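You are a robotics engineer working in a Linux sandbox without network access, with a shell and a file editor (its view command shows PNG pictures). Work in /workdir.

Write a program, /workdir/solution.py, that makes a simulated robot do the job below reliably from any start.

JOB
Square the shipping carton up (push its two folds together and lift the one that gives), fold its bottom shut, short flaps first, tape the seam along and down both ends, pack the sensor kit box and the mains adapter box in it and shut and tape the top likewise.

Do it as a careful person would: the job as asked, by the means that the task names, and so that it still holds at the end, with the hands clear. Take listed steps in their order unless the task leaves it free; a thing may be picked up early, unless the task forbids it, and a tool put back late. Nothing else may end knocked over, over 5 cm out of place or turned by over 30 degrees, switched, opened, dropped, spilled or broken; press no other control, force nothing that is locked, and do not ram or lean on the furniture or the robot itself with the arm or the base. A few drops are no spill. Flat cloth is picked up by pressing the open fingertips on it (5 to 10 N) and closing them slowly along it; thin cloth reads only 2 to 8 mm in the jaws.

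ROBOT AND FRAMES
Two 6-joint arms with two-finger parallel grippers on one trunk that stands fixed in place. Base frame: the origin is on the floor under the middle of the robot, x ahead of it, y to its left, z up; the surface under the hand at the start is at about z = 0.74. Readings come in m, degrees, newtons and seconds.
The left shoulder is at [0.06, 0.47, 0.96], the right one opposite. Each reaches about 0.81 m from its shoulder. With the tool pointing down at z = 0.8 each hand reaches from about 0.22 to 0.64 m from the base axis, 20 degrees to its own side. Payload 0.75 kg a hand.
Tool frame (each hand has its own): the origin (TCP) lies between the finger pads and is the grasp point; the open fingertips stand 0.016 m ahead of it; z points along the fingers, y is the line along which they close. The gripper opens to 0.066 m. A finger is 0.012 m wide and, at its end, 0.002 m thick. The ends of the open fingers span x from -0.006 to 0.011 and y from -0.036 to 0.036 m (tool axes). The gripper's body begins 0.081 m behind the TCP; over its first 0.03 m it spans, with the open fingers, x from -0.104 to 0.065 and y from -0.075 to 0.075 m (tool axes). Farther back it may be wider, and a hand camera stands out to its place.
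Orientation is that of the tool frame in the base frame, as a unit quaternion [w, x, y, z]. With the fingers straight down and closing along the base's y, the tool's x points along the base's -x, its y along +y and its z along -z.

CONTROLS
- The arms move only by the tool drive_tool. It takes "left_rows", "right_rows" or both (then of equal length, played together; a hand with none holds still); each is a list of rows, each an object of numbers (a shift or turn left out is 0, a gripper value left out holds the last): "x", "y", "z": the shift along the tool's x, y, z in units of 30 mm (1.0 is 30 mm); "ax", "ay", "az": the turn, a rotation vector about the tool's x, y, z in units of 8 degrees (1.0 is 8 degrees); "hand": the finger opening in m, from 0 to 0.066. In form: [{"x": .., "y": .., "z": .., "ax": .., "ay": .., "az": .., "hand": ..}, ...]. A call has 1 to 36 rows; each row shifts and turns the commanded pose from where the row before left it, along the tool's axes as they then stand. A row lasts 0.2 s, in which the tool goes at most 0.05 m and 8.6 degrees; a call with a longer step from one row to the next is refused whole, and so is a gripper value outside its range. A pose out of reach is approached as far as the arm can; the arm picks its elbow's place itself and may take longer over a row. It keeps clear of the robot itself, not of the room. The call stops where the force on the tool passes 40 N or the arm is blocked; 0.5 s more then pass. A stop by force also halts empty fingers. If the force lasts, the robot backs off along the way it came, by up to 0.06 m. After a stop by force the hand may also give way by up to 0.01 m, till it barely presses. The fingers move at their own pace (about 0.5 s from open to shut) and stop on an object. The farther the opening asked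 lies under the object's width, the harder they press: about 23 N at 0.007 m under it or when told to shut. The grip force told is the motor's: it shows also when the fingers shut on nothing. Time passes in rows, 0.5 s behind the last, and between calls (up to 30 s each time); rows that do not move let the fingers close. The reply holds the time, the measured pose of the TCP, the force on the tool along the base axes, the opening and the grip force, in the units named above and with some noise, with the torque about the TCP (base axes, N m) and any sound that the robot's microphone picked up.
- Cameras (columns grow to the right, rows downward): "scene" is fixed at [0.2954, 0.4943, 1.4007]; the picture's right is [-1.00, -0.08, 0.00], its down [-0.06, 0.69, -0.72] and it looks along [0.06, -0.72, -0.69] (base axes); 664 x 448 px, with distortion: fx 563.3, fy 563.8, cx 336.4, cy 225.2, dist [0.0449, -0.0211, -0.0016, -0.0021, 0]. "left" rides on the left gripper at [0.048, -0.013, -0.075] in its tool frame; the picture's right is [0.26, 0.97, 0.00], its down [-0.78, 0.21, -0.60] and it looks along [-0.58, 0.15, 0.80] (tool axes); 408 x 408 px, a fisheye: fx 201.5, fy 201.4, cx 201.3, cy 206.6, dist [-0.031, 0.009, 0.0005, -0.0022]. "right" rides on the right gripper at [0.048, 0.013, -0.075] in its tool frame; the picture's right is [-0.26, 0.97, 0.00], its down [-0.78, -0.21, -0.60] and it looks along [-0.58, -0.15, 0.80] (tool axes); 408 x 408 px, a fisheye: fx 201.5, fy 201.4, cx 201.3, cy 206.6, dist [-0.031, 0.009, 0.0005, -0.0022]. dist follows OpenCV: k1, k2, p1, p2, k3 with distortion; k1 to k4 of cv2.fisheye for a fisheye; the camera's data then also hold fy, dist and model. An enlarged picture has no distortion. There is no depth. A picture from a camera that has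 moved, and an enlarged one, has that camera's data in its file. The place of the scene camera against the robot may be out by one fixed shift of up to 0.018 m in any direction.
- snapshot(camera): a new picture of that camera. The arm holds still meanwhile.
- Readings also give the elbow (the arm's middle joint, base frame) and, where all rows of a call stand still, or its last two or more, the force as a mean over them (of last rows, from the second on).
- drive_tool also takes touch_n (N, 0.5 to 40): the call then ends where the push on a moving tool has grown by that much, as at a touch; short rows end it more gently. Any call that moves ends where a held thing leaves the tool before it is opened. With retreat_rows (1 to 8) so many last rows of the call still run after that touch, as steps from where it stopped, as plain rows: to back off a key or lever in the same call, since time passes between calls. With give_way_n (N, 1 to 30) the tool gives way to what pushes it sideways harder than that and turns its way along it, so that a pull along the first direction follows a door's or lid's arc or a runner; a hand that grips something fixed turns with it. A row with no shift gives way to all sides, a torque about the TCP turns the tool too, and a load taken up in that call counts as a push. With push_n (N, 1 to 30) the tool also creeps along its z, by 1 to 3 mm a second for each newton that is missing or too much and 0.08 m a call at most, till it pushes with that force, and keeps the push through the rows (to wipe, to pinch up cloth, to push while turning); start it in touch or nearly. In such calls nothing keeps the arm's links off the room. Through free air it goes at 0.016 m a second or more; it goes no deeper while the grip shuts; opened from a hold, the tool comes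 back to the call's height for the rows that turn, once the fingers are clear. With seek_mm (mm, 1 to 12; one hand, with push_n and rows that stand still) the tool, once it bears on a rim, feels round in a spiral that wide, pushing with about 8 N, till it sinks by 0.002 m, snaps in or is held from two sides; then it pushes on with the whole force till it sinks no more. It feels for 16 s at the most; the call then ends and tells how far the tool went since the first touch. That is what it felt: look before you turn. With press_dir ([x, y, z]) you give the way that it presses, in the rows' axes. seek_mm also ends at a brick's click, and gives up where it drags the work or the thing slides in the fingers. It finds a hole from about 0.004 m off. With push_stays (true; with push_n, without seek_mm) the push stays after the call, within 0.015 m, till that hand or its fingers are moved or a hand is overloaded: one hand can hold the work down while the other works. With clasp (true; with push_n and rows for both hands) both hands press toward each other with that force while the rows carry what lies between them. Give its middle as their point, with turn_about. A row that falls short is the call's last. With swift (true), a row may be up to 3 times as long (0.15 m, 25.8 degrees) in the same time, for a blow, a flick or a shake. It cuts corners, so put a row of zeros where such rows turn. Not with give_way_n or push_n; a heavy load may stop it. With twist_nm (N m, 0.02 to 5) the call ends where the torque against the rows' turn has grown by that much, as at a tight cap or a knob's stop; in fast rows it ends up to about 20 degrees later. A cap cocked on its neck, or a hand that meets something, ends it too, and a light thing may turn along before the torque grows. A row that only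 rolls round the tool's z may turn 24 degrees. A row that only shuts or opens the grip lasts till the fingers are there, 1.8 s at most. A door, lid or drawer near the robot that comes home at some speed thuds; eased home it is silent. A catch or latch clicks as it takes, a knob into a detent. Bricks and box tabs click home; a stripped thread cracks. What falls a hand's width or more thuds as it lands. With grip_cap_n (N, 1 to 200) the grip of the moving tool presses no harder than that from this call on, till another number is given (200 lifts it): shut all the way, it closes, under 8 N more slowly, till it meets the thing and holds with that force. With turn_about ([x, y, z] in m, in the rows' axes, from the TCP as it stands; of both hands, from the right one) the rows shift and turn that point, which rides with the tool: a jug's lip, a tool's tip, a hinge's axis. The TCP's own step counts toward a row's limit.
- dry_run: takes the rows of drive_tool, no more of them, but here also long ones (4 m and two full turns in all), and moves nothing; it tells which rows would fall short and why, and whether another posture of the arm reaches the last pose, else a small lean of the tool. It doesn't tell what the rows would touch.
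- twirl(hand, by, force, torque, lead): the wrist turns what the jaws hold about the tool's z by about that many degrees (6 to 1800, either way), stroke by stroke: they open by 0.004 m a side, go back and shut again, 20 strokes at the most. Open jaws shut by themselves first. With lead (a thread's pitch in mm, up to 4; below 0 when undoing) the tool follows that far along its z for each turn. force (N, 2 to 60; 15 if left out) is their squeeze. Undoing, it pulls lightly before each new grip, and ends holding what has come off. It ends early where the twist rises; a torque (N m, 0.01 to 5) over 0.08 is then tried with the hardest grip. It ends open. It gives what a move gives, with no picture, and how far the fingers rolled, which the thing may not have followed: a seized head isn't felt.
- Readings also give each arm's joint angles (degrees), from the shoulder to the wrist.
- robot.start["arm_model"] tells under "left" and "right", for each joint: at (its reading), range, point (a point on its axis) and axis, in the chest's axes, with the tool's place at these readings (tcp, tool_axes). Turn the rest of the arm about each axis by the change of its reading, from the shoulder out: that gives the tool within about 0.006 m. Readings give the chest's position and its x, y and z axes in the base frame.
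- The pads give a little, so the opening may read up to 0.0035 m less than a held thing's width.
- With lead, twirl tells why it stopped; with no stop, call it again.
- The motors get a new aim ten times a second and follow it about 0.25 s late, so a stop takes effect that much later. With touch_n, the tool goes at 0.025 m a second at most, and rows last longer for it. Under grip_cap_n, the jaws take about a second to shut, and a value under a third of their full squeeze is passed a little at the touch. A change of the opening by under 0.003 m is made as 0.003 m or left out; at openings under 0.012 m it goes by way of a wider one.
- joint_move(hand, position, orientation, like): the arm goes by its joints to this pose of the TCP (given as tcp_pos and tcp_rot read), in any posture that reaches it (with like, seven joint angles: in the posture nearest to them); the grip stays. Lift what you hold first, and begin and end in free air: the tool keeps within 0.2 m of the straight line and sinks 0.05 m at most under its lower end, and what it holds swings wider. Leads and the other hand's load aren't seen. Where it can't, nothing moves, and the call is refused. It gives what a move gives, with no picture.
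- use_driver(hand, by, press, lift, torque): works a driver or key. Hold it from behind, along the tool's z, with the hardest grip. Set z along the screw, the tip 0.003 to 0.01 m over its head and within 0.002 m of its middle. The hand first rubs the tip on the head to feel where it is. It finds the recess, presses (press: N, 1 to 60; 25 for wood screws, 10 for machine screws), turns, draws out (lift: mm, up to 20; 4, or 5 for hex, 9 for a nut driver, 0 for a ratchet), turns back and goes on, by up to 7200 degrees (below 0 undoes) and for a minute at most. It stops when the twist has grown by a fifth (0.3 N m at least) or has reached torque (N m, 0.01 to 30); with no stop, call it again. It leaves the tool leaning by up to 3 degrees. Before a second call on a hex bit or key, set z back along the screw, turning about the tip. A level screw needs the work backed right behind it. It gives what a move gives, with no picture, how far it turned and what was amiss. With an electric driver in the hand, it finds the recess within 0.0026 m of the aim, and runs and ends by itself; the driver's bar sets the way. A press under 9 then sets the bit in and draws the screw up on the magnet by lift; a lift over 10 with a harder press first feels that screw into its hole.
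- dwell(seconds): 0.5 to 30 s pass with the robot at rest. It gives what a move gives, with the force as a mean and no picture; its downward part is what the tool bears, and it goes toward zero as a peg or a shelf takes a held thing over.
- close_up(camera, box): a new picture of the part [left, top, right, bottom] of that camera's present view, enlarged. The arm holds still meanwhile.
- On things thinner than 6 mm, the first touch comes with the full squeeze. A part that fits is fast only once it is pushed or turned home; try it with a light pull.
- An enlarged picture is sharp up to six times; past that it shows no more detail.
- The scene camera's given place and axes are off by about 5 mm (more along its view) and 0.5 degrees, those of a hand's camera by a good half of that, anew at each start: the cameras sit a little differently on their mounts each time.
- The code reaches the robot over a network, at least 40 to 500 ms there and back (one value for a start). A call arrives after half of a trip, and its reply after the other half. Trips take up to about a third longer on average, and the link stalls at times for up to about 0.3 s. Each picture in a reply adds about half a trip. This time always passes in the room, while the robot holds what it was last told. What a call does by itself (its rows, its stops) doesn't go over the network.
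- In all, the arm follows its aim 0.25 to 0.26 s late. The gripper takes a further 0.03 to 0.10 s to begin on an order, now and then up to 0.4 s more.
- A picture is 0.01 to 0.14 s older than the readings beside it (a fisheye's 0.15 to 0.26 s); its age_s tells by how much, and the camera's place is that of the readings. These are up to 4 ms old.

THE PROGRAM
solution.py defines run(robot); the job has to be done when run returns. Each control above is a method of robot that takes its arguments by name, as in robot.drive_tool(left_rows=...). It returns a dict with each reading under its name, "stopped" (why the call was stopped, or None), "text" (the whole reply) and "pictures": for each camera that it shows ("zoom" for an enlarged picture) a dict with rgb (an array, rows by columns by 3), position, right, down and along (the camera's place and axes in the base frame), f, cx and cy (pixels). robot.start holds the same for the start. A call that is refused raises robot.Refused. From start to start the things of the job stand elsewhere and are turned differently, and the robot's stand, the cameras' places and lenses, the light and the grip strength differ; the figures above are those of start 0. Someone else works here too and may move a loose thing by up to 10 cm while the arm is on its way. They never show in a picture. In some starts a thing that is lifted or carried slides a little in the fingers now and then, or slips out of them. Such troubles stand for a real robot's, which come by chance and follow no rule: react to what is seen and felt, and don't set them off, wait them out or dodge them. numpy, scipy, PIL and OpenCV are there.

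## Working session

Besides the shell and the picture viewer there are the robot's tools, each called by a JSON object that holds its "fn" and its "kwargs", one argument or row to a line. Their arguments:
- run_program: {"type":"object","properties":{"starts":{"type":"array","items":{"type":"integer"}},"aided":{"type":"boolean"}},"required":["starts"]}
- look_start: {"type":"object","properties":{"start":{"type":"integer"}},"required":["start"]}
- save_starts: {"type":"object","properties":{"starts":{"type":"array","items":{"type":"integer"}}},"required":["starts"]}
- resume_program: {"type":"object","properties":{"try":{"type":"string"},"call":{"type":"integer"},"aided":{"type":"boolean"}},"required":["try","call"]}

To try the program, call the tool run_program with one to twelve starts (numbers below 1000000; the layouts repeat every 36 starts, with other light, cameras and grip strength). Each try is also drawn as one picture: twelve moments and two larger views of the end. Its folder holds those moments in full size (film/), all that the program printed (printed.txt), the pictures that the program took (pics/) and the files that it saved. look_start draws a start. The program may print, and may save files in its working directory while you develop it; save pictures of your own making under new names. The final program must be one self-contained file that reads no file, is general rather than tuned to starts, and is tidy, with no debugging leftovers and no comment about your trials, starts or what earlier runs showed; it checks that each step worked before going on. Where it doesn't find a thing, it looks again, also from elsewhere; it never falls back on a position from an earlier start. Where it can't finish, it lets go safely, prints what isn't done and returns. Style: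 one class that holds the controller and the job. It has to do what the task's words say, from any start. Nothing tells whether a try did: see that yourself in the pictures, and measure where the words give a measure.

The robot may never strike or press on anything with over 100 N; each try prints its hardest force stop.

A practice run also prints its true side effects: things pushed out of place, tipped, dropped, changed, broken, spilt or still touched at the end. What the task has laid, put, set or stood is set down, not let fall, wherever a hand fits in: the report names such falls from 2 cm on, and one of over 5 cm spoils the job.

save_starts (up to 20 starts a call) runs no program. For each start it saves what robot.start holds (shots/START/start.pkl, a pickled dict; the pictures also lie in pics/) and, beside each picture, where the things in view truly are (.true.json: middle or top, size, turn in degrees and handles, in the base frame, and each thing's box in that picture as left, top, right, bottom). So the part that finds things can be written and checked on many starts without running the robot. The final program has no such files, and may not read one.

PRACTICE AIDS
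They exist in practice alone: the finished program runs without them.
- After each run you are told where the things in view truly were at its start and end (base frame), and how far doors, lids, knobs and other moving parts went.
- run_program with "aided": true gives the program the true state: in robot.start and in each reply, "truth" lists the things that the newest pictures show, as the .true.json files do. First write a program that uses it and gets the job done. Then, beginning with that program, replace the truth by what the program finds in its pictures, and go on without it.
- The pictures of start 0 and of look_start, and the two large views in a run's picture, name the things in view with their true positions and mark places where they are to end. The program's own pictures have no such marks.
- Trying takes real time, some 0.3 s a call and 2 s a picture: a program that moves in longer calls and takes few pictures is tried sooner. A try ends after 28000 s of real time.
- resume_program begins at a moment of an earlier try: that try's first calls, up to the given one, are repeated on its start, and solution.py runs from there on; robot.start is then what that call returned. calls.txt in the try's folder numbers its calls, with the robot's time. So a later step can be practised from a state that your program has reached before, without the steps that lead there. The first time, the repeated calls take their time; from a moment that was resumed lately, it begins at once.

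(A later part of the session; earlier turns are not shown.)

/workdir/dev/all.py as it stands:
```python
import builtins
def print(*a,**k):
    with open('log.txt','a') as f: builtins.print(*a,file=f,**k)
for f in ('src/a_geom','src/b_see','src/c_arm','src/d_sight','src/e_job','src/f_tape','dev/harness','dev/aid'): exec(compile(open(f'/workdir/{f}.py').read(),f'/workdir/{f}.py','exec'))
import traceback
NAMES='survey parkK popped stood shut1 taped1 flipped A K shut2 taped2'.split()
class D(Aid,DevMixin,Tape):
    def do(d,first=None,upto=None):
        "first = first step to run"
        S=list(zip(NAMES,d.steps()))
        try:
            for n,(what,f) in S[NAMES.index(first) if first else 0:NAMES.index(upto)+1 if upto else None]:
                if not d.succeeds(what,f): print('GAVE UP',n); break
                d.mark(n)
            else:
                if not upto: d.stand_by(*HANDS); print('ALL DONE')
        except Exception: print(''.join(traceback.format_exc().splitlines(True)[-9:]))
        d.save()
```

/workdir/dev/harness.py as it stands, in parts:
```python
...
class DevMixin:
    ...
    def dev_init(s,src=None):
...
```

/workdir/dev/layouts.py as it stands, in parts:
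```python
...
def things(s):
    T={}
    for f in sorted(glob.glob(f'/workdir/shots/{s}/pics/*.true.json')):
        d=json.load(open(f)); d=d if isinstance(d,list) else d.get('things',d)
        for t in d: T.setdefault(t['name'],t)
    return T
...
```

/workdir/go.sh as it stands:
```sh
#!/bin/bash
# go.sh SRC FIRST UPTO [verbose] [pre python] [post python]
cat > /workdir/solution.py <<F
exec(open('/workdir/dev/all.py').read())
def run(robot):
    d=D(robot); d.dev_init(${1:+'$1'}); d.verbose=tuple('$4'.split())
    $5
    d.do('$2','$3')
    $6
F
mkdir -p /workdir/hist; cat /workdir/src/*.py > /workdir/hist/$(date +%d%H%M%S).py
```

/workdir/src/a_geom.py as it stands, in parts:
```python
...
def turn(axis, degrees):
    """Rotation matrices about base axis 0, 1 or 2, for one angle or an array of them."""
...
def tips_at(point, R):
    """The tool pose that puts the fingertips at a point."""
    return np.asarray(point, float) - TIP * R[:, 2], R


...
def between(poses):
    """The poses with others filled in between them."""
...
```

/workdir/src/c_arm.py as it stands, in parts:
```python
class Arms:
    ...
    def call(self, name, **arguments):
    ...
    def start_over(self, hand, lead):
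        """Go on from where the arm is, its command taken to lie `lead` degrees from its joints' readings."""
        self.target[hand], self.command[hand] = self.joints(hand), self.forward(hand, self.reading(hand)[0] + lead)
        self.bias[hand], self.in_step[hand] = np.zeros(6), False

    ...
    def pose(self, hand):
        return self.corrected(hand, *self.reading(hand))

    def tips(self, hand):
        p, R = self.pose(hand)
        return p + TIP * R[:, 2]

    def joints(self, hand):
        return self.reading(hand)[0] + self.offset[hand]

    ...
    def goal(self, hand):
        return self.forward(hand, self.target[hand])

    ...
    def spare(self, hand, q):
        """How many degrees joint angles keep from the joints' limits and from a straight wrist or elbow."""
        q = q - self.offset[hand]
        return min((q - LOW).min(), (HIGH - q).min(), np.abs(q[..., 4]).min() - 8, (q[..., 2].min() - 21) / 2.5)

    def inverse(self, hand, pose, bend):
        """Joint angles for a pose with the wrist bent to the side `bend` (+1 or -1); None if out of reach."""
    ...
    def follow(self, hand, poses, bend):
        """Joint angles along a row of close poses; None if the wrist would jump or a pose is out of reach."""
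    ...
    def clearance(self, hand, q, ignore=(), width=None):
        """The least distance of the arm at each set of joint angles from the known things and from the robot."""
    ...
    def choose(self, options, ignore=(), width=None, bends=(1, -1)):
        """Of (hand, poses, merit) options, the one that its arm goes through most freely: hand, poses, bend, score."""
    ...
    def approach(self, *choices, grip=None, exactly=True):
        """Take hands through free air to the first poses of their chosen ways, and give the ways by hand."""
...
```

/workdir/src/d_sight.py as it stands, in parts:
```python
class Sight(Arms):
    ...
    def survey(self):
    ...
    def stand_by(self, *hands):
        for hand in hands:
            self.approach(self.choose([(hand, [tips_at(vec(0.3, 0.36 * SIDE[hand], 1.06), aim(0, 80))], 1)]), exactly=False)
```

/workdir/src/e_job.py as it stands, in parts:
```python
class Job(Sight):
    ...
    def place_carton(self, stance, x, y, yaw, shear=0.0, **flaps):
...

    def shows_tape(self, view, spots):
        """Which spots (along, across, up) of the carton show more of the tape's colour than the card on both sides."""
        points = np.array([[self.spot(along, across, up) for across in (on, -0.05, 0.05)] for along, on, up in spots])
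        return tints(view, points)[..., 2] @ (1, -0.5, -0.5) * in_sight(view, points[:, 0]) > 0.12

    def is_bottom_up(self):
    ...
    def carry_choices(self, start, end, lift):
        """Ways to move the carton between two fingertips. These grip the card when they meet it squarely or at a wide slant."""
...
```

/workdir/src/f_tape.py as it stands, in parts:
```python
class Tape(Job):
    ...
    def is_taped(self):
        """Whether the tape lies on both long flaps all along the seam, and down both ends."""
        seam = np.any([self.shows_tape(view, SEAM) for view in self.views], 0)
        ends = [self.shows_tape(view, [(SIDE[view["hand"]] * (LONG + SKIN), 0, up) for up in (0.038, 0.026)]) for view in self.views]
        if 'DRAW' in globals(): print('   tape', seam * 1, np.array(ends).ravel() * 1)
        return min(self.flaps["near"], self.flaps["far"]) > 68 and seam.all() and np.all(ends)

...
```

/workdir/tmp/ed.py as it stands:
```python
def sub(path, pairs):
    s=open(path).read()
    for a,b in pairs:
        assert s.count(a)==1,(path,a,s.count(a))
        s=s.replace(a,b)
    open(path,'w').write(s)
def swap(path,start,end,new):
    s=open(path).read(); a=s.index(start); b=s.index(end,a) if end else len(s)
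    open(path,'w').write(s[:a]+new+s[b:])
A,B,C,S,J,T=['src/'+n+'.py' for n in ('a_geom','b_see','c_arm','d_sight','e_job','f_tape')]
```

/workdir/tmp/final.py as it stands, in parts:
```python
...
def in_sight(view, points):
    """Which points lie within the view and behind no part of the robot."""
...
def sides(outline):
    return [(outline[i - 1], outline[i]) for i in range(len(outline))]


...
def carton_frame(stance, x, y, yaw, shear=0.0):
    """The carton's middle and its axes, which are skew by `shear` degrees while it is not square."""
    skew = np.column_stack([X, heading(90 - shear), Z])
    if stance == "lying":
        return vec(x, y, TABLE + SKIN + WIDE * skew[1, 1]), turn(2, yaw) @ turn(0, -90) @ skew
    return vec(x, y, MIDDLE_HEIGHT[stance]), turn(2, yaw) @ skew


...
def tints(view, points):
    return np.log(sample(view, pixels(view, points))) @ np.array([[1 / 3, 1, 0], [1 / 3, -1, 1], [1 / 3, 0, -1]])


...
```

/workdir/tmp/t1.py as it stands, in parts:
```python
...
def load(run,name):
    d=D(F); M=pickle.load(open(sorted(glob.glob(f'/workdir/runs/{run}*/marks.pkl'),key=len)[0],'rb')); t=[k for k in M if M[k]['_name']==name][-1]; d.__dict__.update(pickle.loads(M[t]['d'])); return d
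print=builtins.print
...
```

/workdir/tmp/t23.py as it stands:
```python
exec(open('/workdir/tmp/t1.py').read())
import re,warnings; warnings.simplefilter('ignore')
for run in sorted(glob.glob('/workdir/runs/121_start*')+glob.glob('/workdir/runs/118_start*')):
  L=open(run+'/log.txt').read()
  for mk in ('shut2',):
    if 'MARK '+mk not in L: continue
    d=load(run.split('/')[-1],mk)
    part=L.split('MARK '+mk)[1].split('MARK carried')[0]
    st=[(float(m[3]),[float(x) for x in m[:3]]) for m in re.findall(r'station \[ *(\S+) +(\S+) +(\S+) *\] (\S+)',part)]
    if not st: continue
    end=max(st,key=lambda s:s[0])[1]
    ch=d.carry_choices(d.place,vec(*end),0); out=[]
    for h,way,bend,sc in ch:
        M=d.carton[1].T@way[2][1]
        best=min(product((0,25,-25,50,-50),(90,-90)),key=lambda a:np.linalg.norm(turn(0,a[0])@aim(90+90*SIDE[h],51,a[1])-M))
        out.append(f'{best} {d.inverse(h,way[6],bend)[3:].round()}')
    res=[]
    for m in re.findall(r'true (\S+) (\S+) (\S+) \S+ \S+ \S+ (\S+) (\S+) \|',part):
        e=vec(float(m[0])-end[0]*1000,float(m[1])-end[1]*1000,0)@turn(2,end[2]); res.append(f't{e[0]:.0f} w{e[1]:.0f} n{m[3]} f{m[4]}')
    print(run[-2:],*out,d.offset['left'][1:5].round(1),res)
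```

```bash
cd /workdir && cat > tmp/e.py <<'E'
from ed import *
sub(J,[('''    def shows_tape(self, view, spots):
        """Which spots (along, across, up) of the carton show more of the tape's colour than the card on both sides."""
''','''    def shows_tape(self, view, spots, margin=0.18):
        """Which spots (along, across, up) of the carton show browner than the card on both sides, as the tape does."""
'''),
('''        return tints(view, points)[..., 2] @ (1, -0.5, -0.5) * in_sight(view, points[:, 0]) > 0.12
''','''        return tints(view, points) @ (0, 1, 1) @ (1, -0.5, -0.5) * in_sight(view, points[:, 0]) > margin
''')])
sub(T,[('''        ends = [self.shows_tape(view, [(SIDE[view["hand"]] * (LONG + SKIN), 0, up) for up in (0.038, 0.026)]) for view in self.views]
''','''        ends = [self.shows_tape(view, [(SIDE[view["hand"]] * (LONG + SKIN), 0, up) for up in (0.038, 0.026)], 0.11)
                for view in self.views]
''')])
E
PYTHONPATH=tmp python tmp/e.py && python tmp/t23.py 2>&1 | tail -30; sed -n '/MARK shut2/,/MARK carried/p' runs/121_start44/log.txt | cut -c1-230 | head -50
```

```text
17 (25, 90) [-108.  -16.   39.] (0, 90) [ 37.  76. -38.] [-0.2  0.1 -2.1  0.1] ['t2 w-9 n53 f46']
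18 (25, 90) [-108.  -16.   39.] (0, 90) [ 37.  76. -38.] [ 0.1  0.4 -4.3  1.9] ['t-7 w2 n53 f46']
22 (25, 90) [-108.  -16.   39.] (0, 90) [ 37.  76. -38.] [ 0.2 -0.1 -3.7  0.1] ['t4 w4 n53 f46']
23 (25, 90) [-99. -16.  29.] (0, 90) [ 38.  75. -37.] [-0.1 -0.2 -4.2 -0.3] ['t3 w4 n53 f47']
25 (50, 90) [-80. -39.  22.] (0, 90) [ 37.  76. -38.] [-0.5  0.2  0.8 -0.1] ['t2 w-2 n53 f46']
26 (25, 90) [-96. -15.  26.] (0, 90) [ 38.  74. -38.] [-0.3 -0.3  3.2  0.5] ['t7 w-6 n53 f49']
27 (25, -90) [67. 19. 43.] (0, 90) [ 36.  80. -36.] [-0.2  0.1 -0.5  0.1] ['t2 w-3 n53 f49']
28 (50, -90) [100.  39.  22.] (0, 90) [ 37.  76. -38.] [-0.1 -0.1 -2.1  0.5] ['t1 w-6 n53 f48']
29 (50, -90) [100.  39.  22.] (0, 90) [ 37.  76. -38.] [-0.1 -0.2  1.2  0.6] ['t2 w-12 n53 f46']
37 (25, 90) [-108.  -16.   39.] (0, 90) [ 37.  76. -38.] [-0.1 -0.2  3.3  0.2] ['t8 w3 n53 f50']
38 (-50, -90) [105. -57. -36.] (0, -90) [-144.  -80.  -36.] [-0.2 -0.1 -0.3  2.1] ['t4 w-6 n53 f26', 't37 w6 n42 f26', 't2 w2 n42 f26']
39 (25, 90) [-113.  -19.   43.] (0, 90) [ 36.  80. -36.] [-0.6  0.2  0.6 -0.9] ['t10 w-1 n53 f47', 't6 w5 n53 f47']
40 (50, -90) [100.  39.  22.] (0, 90) [ 37.  76. -38.] [ 0.1  0.1 -6.3  0.2] ['t0 w5 n53 f46']
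41 (25, 90) [-108.  -16.   39.] (0, 90) [ 37.  76. -38.] [ 0.1 -0.  -2.7  1.3] ['t2 w-1 n53 f48', 't-1 w3 n53 f48']
42 (25, 90) [-113.  -19.   43.] (0, 90) [ 36.  80. -36.] [-0.3  0.2  0.2 -0.5] ['t5 w-8 n53 f48']
43 (50, -90) [100.  39.  22.] (0, 90) [ 37.  76. -38.] [-0.2  0.1  0.4  0.4] ['t2 w-7 n53 f46']
44 (25, 90) [-108.  -16.   39.] (0, 90) [ 37.  76. -38.] [ 0.   0.  -3.6  2.6] ['t36 w6 n42 f43', 't30 w-25 n42 f34', 't46 w3 n42 f35']
45 (25, 90) [-108.  -16.   39.] (0, 90) [ 37.  76. -38.] [-0.3  0.   0.   2.1] ['t-1 w-7 n53 f47']
46 (50, -90) [100.  39.  22.] (0, 90) [ 37.  76. -38.] [-0.4  0.   1.3 -0.6] ['t8 w-3 n53 f45']
47 (25, 90) [-108.  -16.   39.] (0, 90) [ 37.  76. -38.] [-0.1 -0.   2.4  1. ] ['t1 w-16 n53 f46']
== MARK shut2 call 525 t=899.2 real=2413
   station [  0.39   -0.155 127.   ] 8
[540] upr true 364 -130 120 -2 104 88 42 43 | guess 26 -25 7 | fit -6 17 1 1 -3 1 5 -1 [4.  0.6]
[554] upr true 392 -116 118 -2 104 88 42 34 | guess -2 -39 9 | fit -10 4 1 -1 -1 -2 -1 7 [0.31 0.61]
[569] upr true 360 -120 121 -2 103 88 42 35 | guess 31 -35 6 | fit -2 3 1 -0 -0 -3 -1 1 [0.4  0.55]
== MARK carried call 569 t=988.4 real=2514
```

```bash
cd /workdir && ls runs/121_start44 runs/121_start44/film | head -40; sed -n '524,541p' runs/121_start44/calls.txt | cut -c1-260; grep -n "def note" -A28 dev/all.py dev/*.py | head -80
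```

```text
runs/121_start44:
calls.txt
film
film.png
log.txt
marks.pkl
pics
printed.txt
solution.py
views.pkl

runs/121_start44/film:
00_0s.png
01_48s.png
02_96s.png
03_140s.png
04_194s.png
05_304s.png
06_423s.png
07_659s.png
08_773s.png
09_908s.png
10_1123s.png
11_1328s.png
524 899.2 s drive_tool
525 899.2 s snapshot
526 907.7 s drive_tool
527 908.5 s drive_tool
528 913.1 s drive_tool
529 914.1 s drive_tool
530 915.1 s drive_tool
531 916.0 s drive_tool
532 917.4 s drive_tool
533 918.2 s drive_tool
534 921.8 s drive_tool
535 922.5 s drive_tool
536 924.5 s drive_tool
537 929.7 s drive_tool
538 929.8 s snapshot
539 932.2 s drive_tool
540 932.3 s snapshot
541 937.6 s drive_tool
dev/aid.py:4:    def note(s,tag):
dev/aid.py-5-        if tag.startswith('pick '): print('  ',s.err(tag[5:])); return
dev/aid.py-6-        if tag=='trouble': print('   at call',s._n,s.state['time_s'],[l.split(', in ')[1].split()[0] for l in traceback.format_exc().split('\n') if ', in ' in l][1:]); return
dev/aid.py-7-        if tag=='pack': print('  ',s.err(PACK),s.things[PACK][0][:2],round(s.things[PACK][1])); return
dev/aid.py-8-        if not any(tag.startswith(v) for v in s.verbose): return
dev/aid.py-9-        if tag=='slid': print('   slid',*[((s.pose(h)[0]-s.goal(h)[0])*1000).round() for h in HANDS]); return
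dev/aid.py-10-        if tag.startswith('gun'): s.call('snapshot',camera='scene'); g=s.T('red tape gun'); print(tag,g['centre'],g['handles'],g['yaw'],g['tilt'],s.state['right_force']); return
dev/aid.py-11-        if tag.startswith('roll'): return s.true_roller(tag)
dev/aid.py-12-        if tag.startswith('steer'): print('        ',tag,round(s._hand[1],2),s.heard); return
dev/aid.py-13-        s.fl(tag); print('      ',*[f"{h[0]} dp={((s.pose(h)[0]-s.goal(h)[0])*1000).round()} F={np.round(s.state[h+'_force'])} w={s.opening(h)}" for h in HANDS])
dev/aid.py-14-        if tag.startswith('lower'): b=s._truth[tag[6:]]; print('    box',((vec(*b['centre'])-s.carton[0])@s.carton[1]*1000).round(),b['tilt'])
dev/aid.py-15-    def true_carton(s,stance=None,T=None,near=None):
dev/aid.py-16-        T=T or s._truth; stance=stance or s.stance; near=s.place[2] if near is None else near
dev/aid.py-17-        g=lambda k,f='centre':np.array(T['shipping carton '+k][f])
dev/aid.py-18-        t=g('left wall')-g('right wall'); c=(g('left wall')+g('right wall'))/2; yaw=bearing(t)
dev/aid.py-19-        swap=abs(wrap(yaw-near))>90; yaw=near+wrap(yaw-near,180)
dev/aid.py-20-        part='top' if stance=='upright' else 'bottom'
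dev/aid.py-21-        a={k:float(T.get(f'shipping carton {k} {part} flap',{}).get('now',np.nan)) for k in('left','right','front','back')}
dev/aid.py-22-        front=(g('back wall')-c)@heading(yaw+90)<0 if stance!='lying' else True
dev/aid.py-23-        b=g('back wall')-c; sh=np.degrees(np.arcsin(np.clip(b@heading(yaw)/WIDE,-1,1)))*(-1 if front else 1)
dev/aid.py-24-        return vec(c[0],c[1],yaw,sh,a['right' if swap else 'left'],a['left' if swap else 'right'],a['front' if front else 'back'],a['back' if front else 'front'])
dev/aid.py-25-    def seen(s,values,quality,guess):
dev/aid.py-26-        q=np.round(quality if len(quality)<4 else [len(quality),max(quality)],2)
dev/aid.py-27-        try: t=s.true_carton()
dev/aid.py-28-        except KeyError: print(f'[{s._n}] {s.stance[:3]}',values.round(3)[:2],values[2:].round().astype(int),q); return
dev/aid.py-29-        k=vec(1000,1000,1,1,1,1,1,1); I=lambda v:' '.join(f'{x:.0f}' for x in v)
dev/aid.py-30-        print(f'[{s._n}] {s.stance[:3]} true {I(t*k)} | guess {I(((guess-t)*k)[:3])} | fit {I((values-t)*k)}',q)
dev/aid.py-31-        s._views[-1]['carton']=(s.stance,guess,t)
dev/aid.py-32-    def true_gun(s):
--
dev/lib.py:93:    def note(s,r):
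dev/lib.py-94-        if 'left_tcp_pos' in r: s.r=r
dev/lib.py-95-        for t in r.get('truth',[]) or []: s.truth[t['name']]=t
dev/lib.py-96-        return r
dev/lib.py-97-    def call(s,name,**k):
dev/lib.py-98-        s.n+=1
dev/lib.py-99-        r=s.note(getattr(s.rb,name)(**k))
dev/lib.py-100-        ex=[l for l in r['text'].split('\n') if not l.startswith(('time_s','left_','right_','chest','left joints allow','right joints allow','stops so far')) and name not in ('close_up','snapshot','dry_run')]
dev/lib.py-101-        if ex: print(f'  !![{s.n}]',' / '.join(ex)[:400])
dev/lib.py-102-        return r
dev/lib.py-103-    def jmove(s,h,p,R,like=None):
dev/lib.py-104-        k={} if like is None else {'like':[float(v) for v in np.insert(A(like,float),2,0)]}
dev/lib.py-105-        r=s.call('joint_move',hand=h,position=[float(v) for v in p],orientation=R2q(R),**k); s.cmd[h]=(A(p,float),R); return r
dev/lib.py-106-    def pose(s,h): return A(s.r[h+'_tcp_pos']),q2R(s.r[h+'_tcp_rot'])
dev/lib.py-107-    def q(s,h): return A(s.r[h+'_joint angles'])[[0,1,3,4,5,6]]
dev/lib.py-108-    def show(s,tag='',hs=('left','right')):
dev/lib.py-109-        for h in hs:
dev/lib.py-110-            p,R=s.pose(h); pc,Rc=s.cmd[h]
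dev/lib.py-111-            print(f"[{s.n}] {tag} {h[0]} tip={(p+R[:,2]*0.016).round(4)} dp={((p-pc)*1000).round()} dR={np.degrees(logR(R@Rc.T)).round()} F={np.round(s.r[h+'_force'])} w={s.r[h+'_grip_width']} q={s.q(h).round()}")
dev/lib.py-112-    def rows(s,start,poses):
dev/lib.py-113-        p,R=start; out=[]
dev/lib.py-114-        for p2,R2 in poses:
dev/lib.py-115-            d=R.T@(p2-p)/0.03; a=np.degrees(logR(R.T@R2))/8
dev/lib.py-116-            out.append(dict(x=float(d[0]),y=float(d[1]),z=float(d[2]),ax=float(a[0]),ay=float(a[1]),az=float(a[2]))); p,R=p2,R2
dev/lib.py-117-        return out
dev/lib.py-118-    def move(s,left=None,right=None,step=0.03,ang=7,grip=None,n=None,**kw):
dev/lib.py-119-        """left/right: (p,R) or list of (p,R)"""
dev/lib.py-120-        way={h:([t] if isinstance(t,tuple) else list(t)) for h,t in (('left',left),('right',right)) if t is not None}
dev/lib.py-121-        K=max(len(w) for w in way.values())
```

```bash
cd /workdir && sed -n '/MARK near/,$p' runs/121_start38/log.txt | cut -c1-200 | grep -v steer | head -40; sed -n '/MARK K/,/MARK shut2/p' runs/121_start44/log.txt | cut -c1-200; python - <<'E'
exec(open('/workdir/tmp/t1.py').read())
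for run in ('121_start44','121_start45','121_start38','121_start37'):
    d=load(run,'shut2'); print(run,d.place.round(3),d.offset['left'].round(1),d.offset['right'].round(1),d.target['left'].round(),d.edge)
E
```

```text
== MARK near call 463 t=827.4 real=2078
[485] upr true 446 -8 82 -2 105 89 53 26 | guess -64 13 7 | fit 2 -8 -1 -1 -3 -3 -2 26 [75.    0.48]
   let up far 138 10
== MARK shut2 call 485 t=870.0 real=2143
   station [  0.39   -0.155 127.   ] 3.3
   station [  0.415  -0.155 127.   ] 8
[500] upr true 417 -148 125 -2 105 89 53 26 | guess -2 -8 2 | fit 1 2 -1 -0 -3 -2 -0 23 [0.62]
[514] upr true 388 -129 130 -2 104 88 42 26 | guess 27 -26 -3 | fit -3 3 -0 -1 -3 -1 4 24 [20.    0.62]
[528] upr true 412 -155 128 -2 104 88 42 26 | guess 3 0 -1 | fit -2 2 0 -1 -2 -1 1 23 [0.64 0.47]
== MARK carried call 528 t=968.0 real=2278
   recheck tape gun [ 0.3547 -0.5023 13.7413] 0.86
   tape g err [ 5. -0.] 0.7
   handle [2. 0. 1.] 0.86
Could not tape its top: no hand can reach.
   at call 539 997.2 ['tape', 'lay_strip', 'approach']
  !![540] stopped in row 3 (right hand): the held thing left the tool; the commanded pose is now the measured one
Could not tape its top: the tape gun has slipped out.
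   at call 543 1005.5 ['recover', 'put_gun_back', 'return_gun', 'approach', 'swing', 'play']
   recheck tape gun [ 0.3094 -0.5311  8.4549] 0.86
   tape g err [ 2. -3.] -0.5
   handle [4. 3. 0.] 0.85
   recheck tape gun [ 0.3529 -0.5017 14.3753] 0.84
[573] upr true 412 -155 128 -2 104 88 42 26 | guess -2 2 0 | fit -3 -1 1 -0 -3 -1 2 18 [0.64 0.64]
   station [  0.39   -0.155 127.   ] 8
[590] upr true 390 -152 125 -2 104 88 42 26 | guess -1 -3 2 | fit 2 2 1 -1 -3 -1 1 26 [0.61 0.61]
== MARK carried call 590 t=1096.4 real=2417
   recheck tape gun [ 0.3534 -0.5013 13.9645] 0.85
   tape g err [ 5. -0.] -0.0
   handle [2. 0. 1.] 0.85
   confirm [-4. -3. -0.] 0.64
== MARK mid call 653 t=1184.7 real=2580
Could not tape its top: the roller is stuck.
   at call 661 1201.7 ['tape', 'lay_strip', 'follow_seam']
   recheck tape gun [ 0.3597 -0.5019 14.0598] 0.84
  !![673] left hand out of reach, approached as far as the arm can: row 10 (row 10: the arm can't take that pose from this posture; short by 0.006 m and 4.0 degrees)
[678] upr true 432 -115 103 -3 104 89 53 43 | guess -40 -35 22 | fit 2 1 2 -1 -2 -3 -7 -0 [16.    0.65]
   station [  0.39   -0.155 127.   ] 8
[693] upr true 392 -152 123 -2 104 89 53 43 | guess -3 -4 4 | fit -1 6 1 0 -2 -0 -2 -2 [0.63 0.24]
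[707] upr true 390 -158 125 -2 104 89 53 43 | guess 0 3 2 | fit -1 4 1 1 -3 -0 -2 -2 [0.65 0.63]
== MARK carried call 707 t=1295.2 real=2729
== MARK K call 466 t=793.2 real=2241
[503] upr true 384 -12 85 -2 105 89 50 -31 | guess 2 10 3 | fit -3 11 1 1 -4 1 -4 3 [0.59]
   let up near 61 12
== MARK near call 503 t=859.6 real=2350
[525] upr true 386 -13 85 -2 105 89 53 45 | guess -5 12 1 | fit -8 -2 -0 3 -9 5 1 1 [0.58]
   let up far 52 8
== MARK shut2 call 525 t=899.2 real=2413
121_start44 [ 0.378 -0.016 85.135] [ 0.4  0.   0.  -3.6  2.6  2. ] [ 1.2  0.5 -0.3 -2.6  0.7 -1.7] [ 54. -18. 120.   3.  38.  -4.] 0.18999999999999995
121_start45 [ 0.388 -0.004 86.051] [-0.3 -0.3  0.   0.   2.1 -0.2] [ 0.1 -0.  -0.3  0.7  0.9 -1.7] [ 54. -17. 119.   3.  38.  -5.] 0.2499999999999999
121_start38 [ 0.448 -0.016 81.161] [-0.4 -0.2 -0.1 -0.3  2.1  1.8] [ 0.3  0.1 -0.3 -0.8  0.3 -3. ] [ 55. -19. 120.   1.  38.  -1.] 0.1999999999999999
121_start37 [ 0.367 -0.017 82.574] [-1.6 -0.1 -0.2  3.3  0.2 -0.1] [ 1.2 -0.4 -0.1 -3.5 -2.9 -0.5] [ 58. -16. 118.  -3.  38.   4.] 0.2049999999999999<string>:5: DeprecationWarning: Pickle, copy, and deepcopy support will be removed from itertools in Python 3.14.
```

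View /workdir/runs/121_start44/film/09_908s.png

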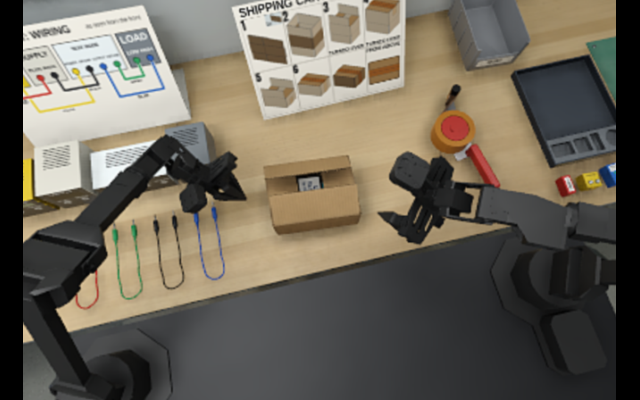

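```bash
cd /workdir && cat > tmp/t30.py <<'E'
exec(open('/workdir/tmp/t1.py').read())
import warnings; warnings.simplefilter('ignore')
cases=[('121_start38','ok',(.448,-.016,81.2),(.415,-.155,127)),('121_start38','BAD',(.418,-.146,124),(.415,-.155,127)),('121_start38','ok',(.385,-.126,130),(.415,-.155,127)),('121_start38','ok',(.409,-.156,129),(.39,-.155,127)),('121_start38','ok',(.434,-.114,105),(.39,-.155,127)),('121_start38','ok',(.391,-.146,124),(.39,-.155,127)),
('121_start44','BAD',(.378,-.016,85),(.39,-.155,127)),('121_start44','BAD',(.358,-.113,121),(.39,-.155,127)),('121_start44','BAD',(.382,-.112,117),(.39,-.155,127))]
for run,res,a,b in cases:
    d=load(run,'shut2'); d.place_carton('upright',*a)
    ch=d.carry_choices(d.place,vec(*b),0); out=[]
    for h,way,bend,sc in ch:
        M=d.carton[1].T@way[2][1]
        best=min(product((0,25,-25,50,-50),(90,-90)),key=lambda a:np.linalg.norm(turn(0,a[0])@aim(90+90*SIDE[h],51,a[1])-M))
        out.append(f'{best} {sc:.1f} '+' '.join(str(d.inverse(h,way[k],bend)[3:].round().astype(int)) for k in ((0,2,6,9) if h=='left' else (2,))))
    print(run[-2:],res,*out)
E
python tmp/t30.py; grep -n "def watch" -A22 src/d_sight.py; grep -n "def stand_by" -A16 src/d_sight.py
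```

```text
38 ok (-50, -90) 8.8 [-42 -32  53] [-31 -32  46] [105 -57 -36] [104 -58 -32] (0, -90) 11.7 [-117  -33  -11]
38 BAD (25, 90) 10.2 [-108  -22   34] [-112  -23   38] [-113  -19   43] [-109  -18   39] (0, -90) 11.6 [ 37  77 145]
38 ok (-25, -90) 10.2 [115 -40 -22] [115 -39 -24] [119 -36 -35] [117 -37 -30] (0, -90) 11.6 [ 37  78 144]
38 ok (-25, -90) 10.2 [118 -40 -29] [120 -39 -33] [118 -38 -31] [117 -39 -27] (0, -90) 11.6 [ 35  81 143]
38 ok (25, 90) 9.7 [-121  -49   23] [-122  -47   27] [-108  -16   39] [-105  -16   36] (0, 90) 11.9 [ 47  60 -28]
38 ok (-25, -90) 10.2 [113 -34 -27] [114 -33 -30] [118 -38 -31] [117 -39 -27] (0, 90) 11.8 [ 38  74 -37]
44 BAD (25, 90) 10.1 [-131  -69    5] [-128  -65    7] [-108  -16   39] [-105  -16   36] (0, 90) 11.8 [ 71  31 -21]
44 BAD (25, 90) 10.2 [-92 -22  16] [-93 -22  16] [-108  -16   39] [-105  -16   36] (0, 90) 11.8 [ 42  66 -36]
44 BAD (-25, -90) 10.3 [ 98 -24 -19] [ 99 -24 -20] [118 -38 -31] [117 -39 -27] (0, 90) 11.8 [ 43  65 -33]
39:    def watch(self, hand, point, attitudes, distance):
40-        """Look at a point from the first of the (yaw, pitch, roll) attitudes that can be had, or else from the shoulder."""
41-        tools = [aim(*attitude) for attitude in attitudes]
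42-        tools += [aim(bearing(point - self.shoulder[hand]), pitch) for pitch in (55, 70, 38)]
43-        options = [(hand, [tips_at(point - R[:, 2] * distance, R)], 0.9 ** k) for k, R in enumerate(tools)]
44-        self.approach(self.choose(options, width=0.066), grip=0.066, exactly=False)
45-        return self.look(hand)
46-
47-    def overview(self, hand, pitches=(92, 66)):
48-        """Look over a hand's half of the table."""
49-        y = 0.14 if hand == "left" else -0.3
50-        spots = [(vec(0.34 + (92 - pitch) * 0.0015, y, 1.05), pitch) for pitch in pitches]
51-        return [self.watch(hand, spot, [(0, pitch), (0, pitch - 8), (0, pitch + 8)], 0) for spot, pitch in spots]
52-
53-    def fit(self, views, shape, guess, scatter, reaches=(20, 8, 4)):
54-        """Fit a shape's values and corrections of the joint offsets, whose common covariance is `scatter`."""
55-        n = len(guess)
56-        slopes = block_diag(np.eye(n), np.vstack([view["slopes"] for view in views]))
57-        noise = np.r_[np.zeros(n), np.tile([0.25] * 3 + [0.001] * 3, len(views))]
58-        prior, spread = np.r_[guess, np.zeros(6 * len(views))], slopes @ scatter @ slopes.T + np.diag(noise ** 2)
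59-        values, left, quality = align(views, shape, prior, spread, reaches)
60-        gain = np.linalg.solve(spread, slopes @ scatter).T
61-        return np.r_[guess, np.zeros(12)] + gain @ (values - prior), scatter - gain @ (spread - left) @ gain.T, quality
189:    def stand_by(self, *hands):
190-        for hand in hands:
191-            self.approach(self.choose([(hand, [tips_at(vec(0.3, 0.36 * SIDE[hand], 1.06), aim(0, 80))], 1)]), exactly=False)
```

```bash
cd /workdir && cat > tmp/t31.py <<'E'
exec(open('/workdir/tmp/t1.py').read())
import warnings; warnings.simplefilter('ignore')
def table(d,start,end,height,atts,hands=HANDS):
    stages = [(0, 0.03, 0.04), (0, 0, 0.03), (0, 0, 0)] + [(share, 0, 0) for share in np.linspace(0, 1, 4)]
    stages += [(1, 0.001, 0), (1, 0.001, 0.03), (1, 0.04, 0.05)]
    frames = [(*carton_frame(d.stance, *(start + (end - start) * share)), up, off) for share, up, off in stages]
    for h in hands:
        out=[]
        for cant,roll,pitch in atts:
            way=[tips_at(p + C @ (SIDE[h] * (LONG + SKIN + off), 0, height + up), C @ turn(0, cant) @ aim(90 + 90 * SIDE[h], pitch, roll)) for p, C, up, off in frames]
            for bend in (1,-1):
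                path=d.follow(h,between(way),bend)
                if path is None: continue
                gap=d.clearance(h,path,['mate','carton',*FLAPS],0).min()*1000
                if gap>0: out.append(f'({cant},{roll},{pitch},{bend}) s{d.spare(h,path):.0f} q5:{np.abs(path[:,4]).min():.0f} g{gap:.0f}')
        print('    ',h[0],*out)
if __name__=='__main__':
  atts=[(c,r,51) for c in (0,25,-25,50,-50) for r in (90,-90)]
  for run,a,b in [('121_start44',(.378,-.016,85),(.39,-.155,127)),('121_start44',(.358,-.113,121),(.39,-.155,127)),('121_start38',(.448,-.016,81),(.415,-.155,127)),('121_start44',(.305,-.135,140),(.39,-.155,127))]:
    d=load(run,'shut2'); d.place_carton('upright',*a)
    for hh in (0.015,-0.005):
        print(run,a,hh); table(d,vec(*a),vec(*b),hh,atts)
E
python tmp/t31.py
```

```text
121_start44 (0.378, -0.016, 85) 0.015
     l (25,90,51,-1) s10 q5:15 g39 (25,-90,51,1) s5 q5:15 g12 (-25,-90,51,-1) s3 q5:8 g33 (-50,-90,51,-1) s16 q5:36 g4
     r (0,90,51,1) s21 q5:31 g39 (0,90,51,-1) s10 q5:31 g39 (0,-90,51,1) s10 q5:31 g39 (0,-90,51,-1) s16 q5:31 g39 (25,90,51,1) s10 q5:55 g14 (-25,90,51,1) s8 q5:17 g34 (-25,90,51,-1) s10 q5:17 g34 (-25,-90,51,1) s8 q5:17 g30 (-25,-90,51,-1) s10 q5:17 g30 (-50,90,51,-1) s32 q5:41 g15
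121_start44 (0.378, -0.016, 85) -0.005
     l (25,90,51,-1) s10 q5:15 g37 (25,-90,51,1) s5 q5:15 g9 (-25,-90,51,-1) s6 q5:11 g22
     r (0,90,51,1) s21 q5:30 g19 (0,90,51,-1) s16 q5:30 g19 (0,-90,51,1) s16 q5:30 g19 (0,-90,51,-1) s18 q5:30 g19 (25,90,51,1) s8 q5:54 g12 (-25,90,51,1) s11 q5:20 g14 (-25,90,51,-1) s13 q5:20 g14 (-25,-90,51,1) s11 q5:20 g10 (-25,-90,51,-1) s13 q5:20 g10
121_start44 (0.358, -0.113, 121) 0.015
     l (25,90,51,-1) s10 q5:15 g58 (25,-90,51,1) s5 q5:15 g58 (-25,-90,51,1) s6 q5:30 g20 (-25,-90,51,-1) s25 q5:30 g20 (50,90,51,1) s1 q5:39 g58 (50,90,51,-1) s24 q5:39 g58 (50,-90,51,1) s24 q5:39 g36 (50,-90,51,-1) s1 q5:39 g36
     r (0,90,51,1) s21 q5:66 g39 (0,90,51,-1) s16 q5:66 g39 (0,-90,51,1) s21 q5:66 g39 (0,-90,51,-1) s16 q5:66 g39 (25,90,51,1) s10 q5:90 g14 (25,-90,51,1) s2 q5:90 g20 (-25,90,51,1) s29 q5:49 g34 (-25,90,51,-1) s29 q5:49 g34 (-25,-90,51,1) s29 q5:49 g30 (-25,-90,51,-1) s29 q5:49 g30 (-50,90,51,1) s32 q5:52 g15 (-50,90,51,-1) s32 q5:52 g15
121_start44 (0.358, -0.113, 121) -0.005
     l (25,90,51,-1) s10 q5:15 g45 (25,-90,51,1) s5 q5:15 g45 (-25,-90,51,-1) s23 q5:30 g5 (50,90,51,-1) s22 q5:39 g38 (50,-90,51,1) s22 q5:39 g16
     r (0,90,51,1) s22 q5:64 g19 (0,90,51,-1) s18 q5:64 g19 (0,-90,51,1) s22 q5:64 g19 (0,-90,51,-1) s18 q5:64 g19 (25,90,51,1) s8 q5:88 g12 (25,-90,51,1) s4 q5:88 g18 (-25,90,51,1) s30 q5:48 g14 (-25,90,51,-1) s30 q5:48 g14 (-25,-90,51,1) s30 q5:48 g10 (-25,-90,51,-1) s30 q5:48 g10
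121_start38 (0.448, -0.016, 81) 0.015
     l (0,-90,51,1) s2 q5:12 g12 (-50,-90,51,-1) s15 q5:30 g26
     r (0,90,51,1) s18 q5:33 g9 (0,90,51,-1) s1 q5:33 g9 (0,-90,51,1) s1 q5:33 g30 (0,-90,51,-1) s13 q5:33 g30 (-25,90,51,1) s5 q5:14 g34 (-25,90,51,-1) s6 q5:14 g34 (-25,-90,51,1) s5 q5:14 g30 (-25,-90,51,-1) s6 q5:14 g30 (-50,90,51,-1) s28 q5:35 g20
121_start38 (0.448, -0.016, 81) -0.005
     l (-50,-90,51,-1) s12 q5:32 g8
     r (0,-90,51,1) s6 q5:32 g20 (0,-90,51,-1) s15 q5:32 g20 (-25,90,51,1) s8 q5:16 g14 (-25,90,51,-1) s8 q5:16 g14 (-25,-90,51,1) s8 q5:16 g11 (-25,-90,51,-1) s8 q5:16 g11 (-50,90,51,-1) s26 q5:39 g1
121_start44 (0.305, -0.135, 140) 0.015
     l
     r (0,90,51,1) s21 q5:76 g39 (0,90,51,-1) s16 q5:76 g39 (0,-90,51,1) s21 q5:76 g39 (0,-90,51,-1) s16 q5:76 g39 (25,90,51,1) s10 q5:98 g14 (25,-90,51,1) s5 q5:98 g20 (-25,90,51,1) s29 q5:59 g34 (-25,90,51,-1) s29 q5:59 g34 (-25,-90,51,1) s29 q5:59 g30 (-25,-90,51,-1) s29 q5:59 g30 (-50,90,51,1) s32 q5:58 g15 (-50,90,51,-1) s32 q5:58 g15
121_start44 (0.305, -0.135, 140) -0.005
     l
     r (0,90,51,1) s22 q5:74 g19 (0,90,51,-1) s18 q5:74 g19 (0,-90,51,1) s22 q5:74 g19 (0,-90,51,-1) s18 q5:74 g19 (25,90,51,1) s8 q5:96 g12 (25,-90,51,1) s6 q5:96 g18 (-25,90,51,1) s30 q5:58 g14 (-25,90,51,-1) s30 q5:58 g14 (-25,-90,51,1) s30 q5:58 g10 (-25,-90,51,-1) s30 q5:58 g10
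```

```bash
cd /workdir && cat dev/all.py && grep -n "def dev_init" -A25 dev/aid.py && grep -n "def do" -A22 dev/aid.py && python - <<'E'
exec(open('/workdir/tmp/t1.py').read())
import json
for s in (44,38,45,37):
    d=load(f'121_start{s}','survey'); print(s,{k:(v[0].round(3).tolist(),round(v[1])) for k,v in d.things.items()})
E
```

```text
import builtins
def print(*a,**k):
    with open('log.txt','a') as f: builtins.print(*a,file=f,**k)
for f in ('src/a_geom','src/b_see','src/c_arm','src/d_sight','src/e_job','src/f_tape','dev/harness','dev/aid'): exec(compile(open(f'/workdir/{f}.py').read(),f'/workdir/{f}.py','exec'))
import traceback
NAMES='survey parkK popped stood shut1 taped1 flipped A K shut2 taped2'.split()
class D(Aid,DevMixin,Tape):
    def do(d,first=None,upto=None):
        "first = first step to run"
        S=list(zip(NAMES,d.steps()))
        try:
            for n,(what,f) in S[NAMES.index(first) if first else 0:NAMES.index(upto)+1 if upto else None]:
                if not d.succeeds(what,f): print('GAVE UP',n); break
                d.mark(n)
            else:
                if not upto: d.stand_by(*HANDS); print('ALL DONE')
        except Exception: print(''.join(traceback.format_exc().splitlines(True)[-9:]))
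        d.save()
```

```bash
cd /workdir && cat dev/harness.py | head -70; python - <<'E' 2>/dev/null
exec(open('/workdir/tmp/t1.py').read())
for s in (44,38,45,37):
    d=load(f'121_start{s}','survey'); print(s,{k:(v[0].round(3).tolist(),round(v[1])) for k,v in d.things.items()})
E
```

```text
# dev-only helpers, exec'd after the src files
import pickle,glob,os,sys,time
np.set_printoptions(precision=4,suppress=True,linewidth=220)
OUT=[]
def DRAW(views,counts,D,M):
  k=0; OUT.clear()
  for view,n in zip(views,counts):
    im=cv2.resize(np.clip(view['colour'][:,:,::-1]-12,0,255).astype('u1'),None,fx=2,fy=2,interpolation=cv2.INTER_CUBIC)
    if n:
      for (a,b,_),nn,dd,mm in zip(*view['drawn'],D[k:k+n],M[k:k+n]):
        a,b=(a*0.75+b*0.25+nn*dd+0.25)*2,(b*0.75+a*0.25+nn*dd+0.25)*2
        cv2.line(im,tuple((a*16).astype(int)),tuple((b*16).astype(int)),(0,255,0) if mm>0.3 else (255,0,255),1,cv2.LINE_AA,4)
    OUT.append(im); k+=n
TN={GUN:'red tape gun'}
def packtruth(T):
    b=T['shipping carton back wall']['centre']; l=T['shipping carton left wall']['centre']
    y=bearing(vec(*b)-l); c=vec(*b)-heading(y)*0.075
    return vec(c[0],c[1],y)
class DevMixin:
    _n=0
    def dev_init(s,src=None):
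        s._truth={}; s._marks={}; s._views=[]; s._note(s.robot.start); s._t0=time.time()
        if src:
            now=s.robot.start; best=(9e9,)
            for f in glob.glob(f'/workdir/runs/{src}*/marks.pkl'):
                try: M=pickle.load(open(f,'rb'))
                except Exception: continue
                for t,m in M.items():
                    if abs(t-now['time_s'])<15:
                        d=pickle.loads(m['d']); e=sum(np.abs(d['target'][h]-d['offset'][h]-s.reading(h)[0]).sum() for h in HANDS)+2*abs(t-now['time_s'])
                        if e<best[0]: best=e,f,t,M
            e,f,t,M=best
            print('restored',f.split('/')[3],M[t]['_name'],t,now['time_s'],round(e,1)); s.__dict__.update(pickle.loads(M[t]['d'])); s._marks={k:v for k,v in M.items() if k<=t}
            pickle.dump(s._marks,open('marks.pkl','wb'))
    def _note(s,r):
        for t in r.get('truth',[]) or []: s._truth[t['name']]=dict(t,_n=s._n)
    def call(s,name,**k):
        s._n+=1
        r=super().call(name,**k); s._note(r)
        ex=[l for l in r['text'].split('\n') if l and not l.startswith(('time_s','left_','right_','chest','left joints allow','right joints allow','stops so far')) and name not in ('close_up','snapshot','dry_run','joint_move')]
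        if ex and not (all(l.startswith('heard: rip') and 'snap' not in l for l in ex)): print(f'  !![{s._n}]',' / '.join(ex)[:200])
        return r
    def look(s,hand):
        v=super().look(hand); v['n']=s._n
        s._views.append(dict(v,colour=np.clip(v['colour']-12+0.5,0,255).astype('u1'),truth=dict(s._truth),stance=getattr(s,'stance',None)))
        return v
    def save(s): pickle.dump(s._views,open('views.pkl','wb'))
    def mark(s,name):
        d={k:v for k,v in s.__dict__.items() if k not in('robot','views','state','_marks','_views','_t0','verbose') and not callable(v)}; d['_w']={h:s.opening(h) for h in HANDS}
        s._marks[s.state['time_s']]={'_name':name,'d':pickle.dumps(d)}
        pickle.dump(s._marks,open('marks.pkl','wb')); s.save(); print(f'== MARK {name} call {s._n} t={s.state["time_s"]} real={time.time()-s._t0:.0f}')
    def show(s,tag='',hs=HANDS):
        for h in ([hs] if isinstance(hs,str) else hs):
            p,R=s.pose(h); pc,Rc=s.goal(h)
            print(f"[{s._n}] {tag} {h[0]} tip={s.tips(h).round(3)} dp={((p-pc)*1000).round()} F={np.round(s.state[h+'_force'])} w={s.opening(h)} q={s.joints(h).round()}")
    def T(s,k): return s._truth['shipping carton '+k] if 'shipping carton '+k in s._truth else s._truth[k]
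    def tbox(s):
        W={k:s._truth.get(f'shipping carton {k} wall') for k in('left','right','back')}
        if not (W['left'] and W['right']): return np.zeros(3),0
        a,b=vec(*W['left']['centre']),vec(*W['right']['centre'])
        return (a+b)/2,bearing(a-b)
    def fl(s,tag='',snap=True):
        if 'truth' not in s.state and not s._truth: return
        if snap: s.call('snapshot',camera='scene')
        g=lambda k:s._truth.get('shipping carton '+k,{}).get('now',-99)
        c,y=s.tbox()
        part='top' if getattr(s,'stance','')=='upright' else 'bottom'
        print(f"[{s._n}] {tag} wall {g('left wall'):.0f}",*[f"{k[0]}{g(f'{k} {part} flap'):.0f}" for k in('left','right','front','back')],f"c={c.round(3)} yaw={y:.0f} tilt={s._truth.get('shipping carton',{}).get('tilt')}",end='')
    def true_place(s,name):
        if name==PACK: return packtruth(s._truth)
44 {'flat carton': ([0.299, -0.13, 0.747], -86), 'tape gun': ([0.359, -0.472, 0.769], 10), 'sensor kit box': ([0.556, 0.046, 0.76], 124), 'mains adapter box': ([0.343, 0.144, 0.76], 127)}
38 {'flat carton': ([0.428, -0.135, 0.747], -92), 'tape gun': ([0.355, -0.504, 0.769], 15), 'sensor kit box': ([0.595, 0.178, 0.76], 159), 'mains adapter box': ([0.407, 0.123, 0.76], 16)}
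45 {'flat carton': ([0.447, -0.13, 0.747], -90), 'tape gun': ([0.437, -0.413, 0.769], -11), 'sensor kit box': ([0.628, 0.091, 0.76], 87), 'mains adapter box': ([0.495, 0.188, 0.76], 149)}
37 {'flat carton': ([0.376, -0.197, 0.747], -115), 'tape gun': ([0.406, -0.498, 0.769], 23), 'sensor kit box': ([0.583, 0.057, 0.76], 151), 'mains adapter box': ([0.339, 0.045, 0.76], 4)}
```

```bash
cd /workdir && cat > tmp/x1.py <<'E'
def experiment(d):
    d.survey()
    c=d.things[PACK][0]
    ref={44:(0.299,-0.13),38:(0.428,-0.135),45:(0.447,-0.13),37:(0.376,-0.197)}
    s=min(ref,key=lambda k:np.linalg.norm(c[:2]-ref[k]))
    if np.linalg.norm(c[:2]-ref[s])<0.008:
        M=pickle.load(open(f'/workdir/runs/121_start{s}/marks.pkl','rb')); m=pickle.loads([v for v in M.values() if v['_name']=='shut2'][-1]['d'])
        print('start',s,'offset now',d.offset['left'].round(1),'then',m['offset']['left'].round(1)); d.offset=m['offset']; d.start_over('left',-SAG); d.start_over('right',-SAG)
    d.stand_by('right')
    start,end=vec(.382,-.112,117),vec(.39,-.155,127)
    stages = [(0, 0.03, 0.04), (0, 0, 0.03), (0, 0, 0)] + [(share, 0, 0) for share in np.linspace(0, 1, 4)]
    frames = [(*carton_frame('upright', *(start + (end - start) * share)), up, off) for share, up, off in stages]
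    for cant,roll,bend in ((25,90,-1),(-25,-90,-1),(50,90,-1)):
        d.stand_by('left')
        way=[tips_at(p + C @ (LONG + SKIN + off, 0, 0.015 + up), C @ turn(0, cant) @ aim(180, 51, roll)) for p, C, up, off in frames]
        ch=d.choose([('left',way,1)],[PACK],0,bends=(bend,))
        if not ch[0]: print('no',cant); continue
        d.approach(ch,grip=0); out=[]
        dp=lambda:((d.pose('left')[0]-d.goal('left')[0])*1000).round().astype(int)
        out.append(dp())
        d.go(0.016,left=way[1]); out.append(dp())
        d.go(0.008,left=way[2]); out.append(dp())
        d.go(0.013,left=way[3:]); out.append(dp())
        v=d.call('close_up',camera='scene',box=[250,130,450,290])
        print(cant,roll,*out,'bias',d.bias['left'].round(1),'q',d.joints('left').round())
        p,R=way[-1]; low=(p-Z*0.035,R)
        try:
            d.go(0.008,left=low)
            for k in range(4):
                d.go(0.004,left=(low[0]-Z*0.01*(k+1),R)); print('      aim',round(1000*(d.goal('left')[0]+TIP*R[:,2])[2]-740),'is',round(1000*d.tips('left')[2]-740),np.round(d.state['left_force']))
        except Trouble as t: print('   ',t)
        d.go(0.016,left=(p+Z*0.04,R))
E
./go.sh "" "" "" && cat > solution.py <<'E'
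exec(open('/workdir/dev/all.py').read())
exec(open('/workdir/tmp/x1.py').read())
def run(robot):
    d=D(robot); d.dev_init(); d.verbose=()
    try: experiment(d)
    except Exception: print(traceback.format_exc())
E
```

```text
(no output)
```

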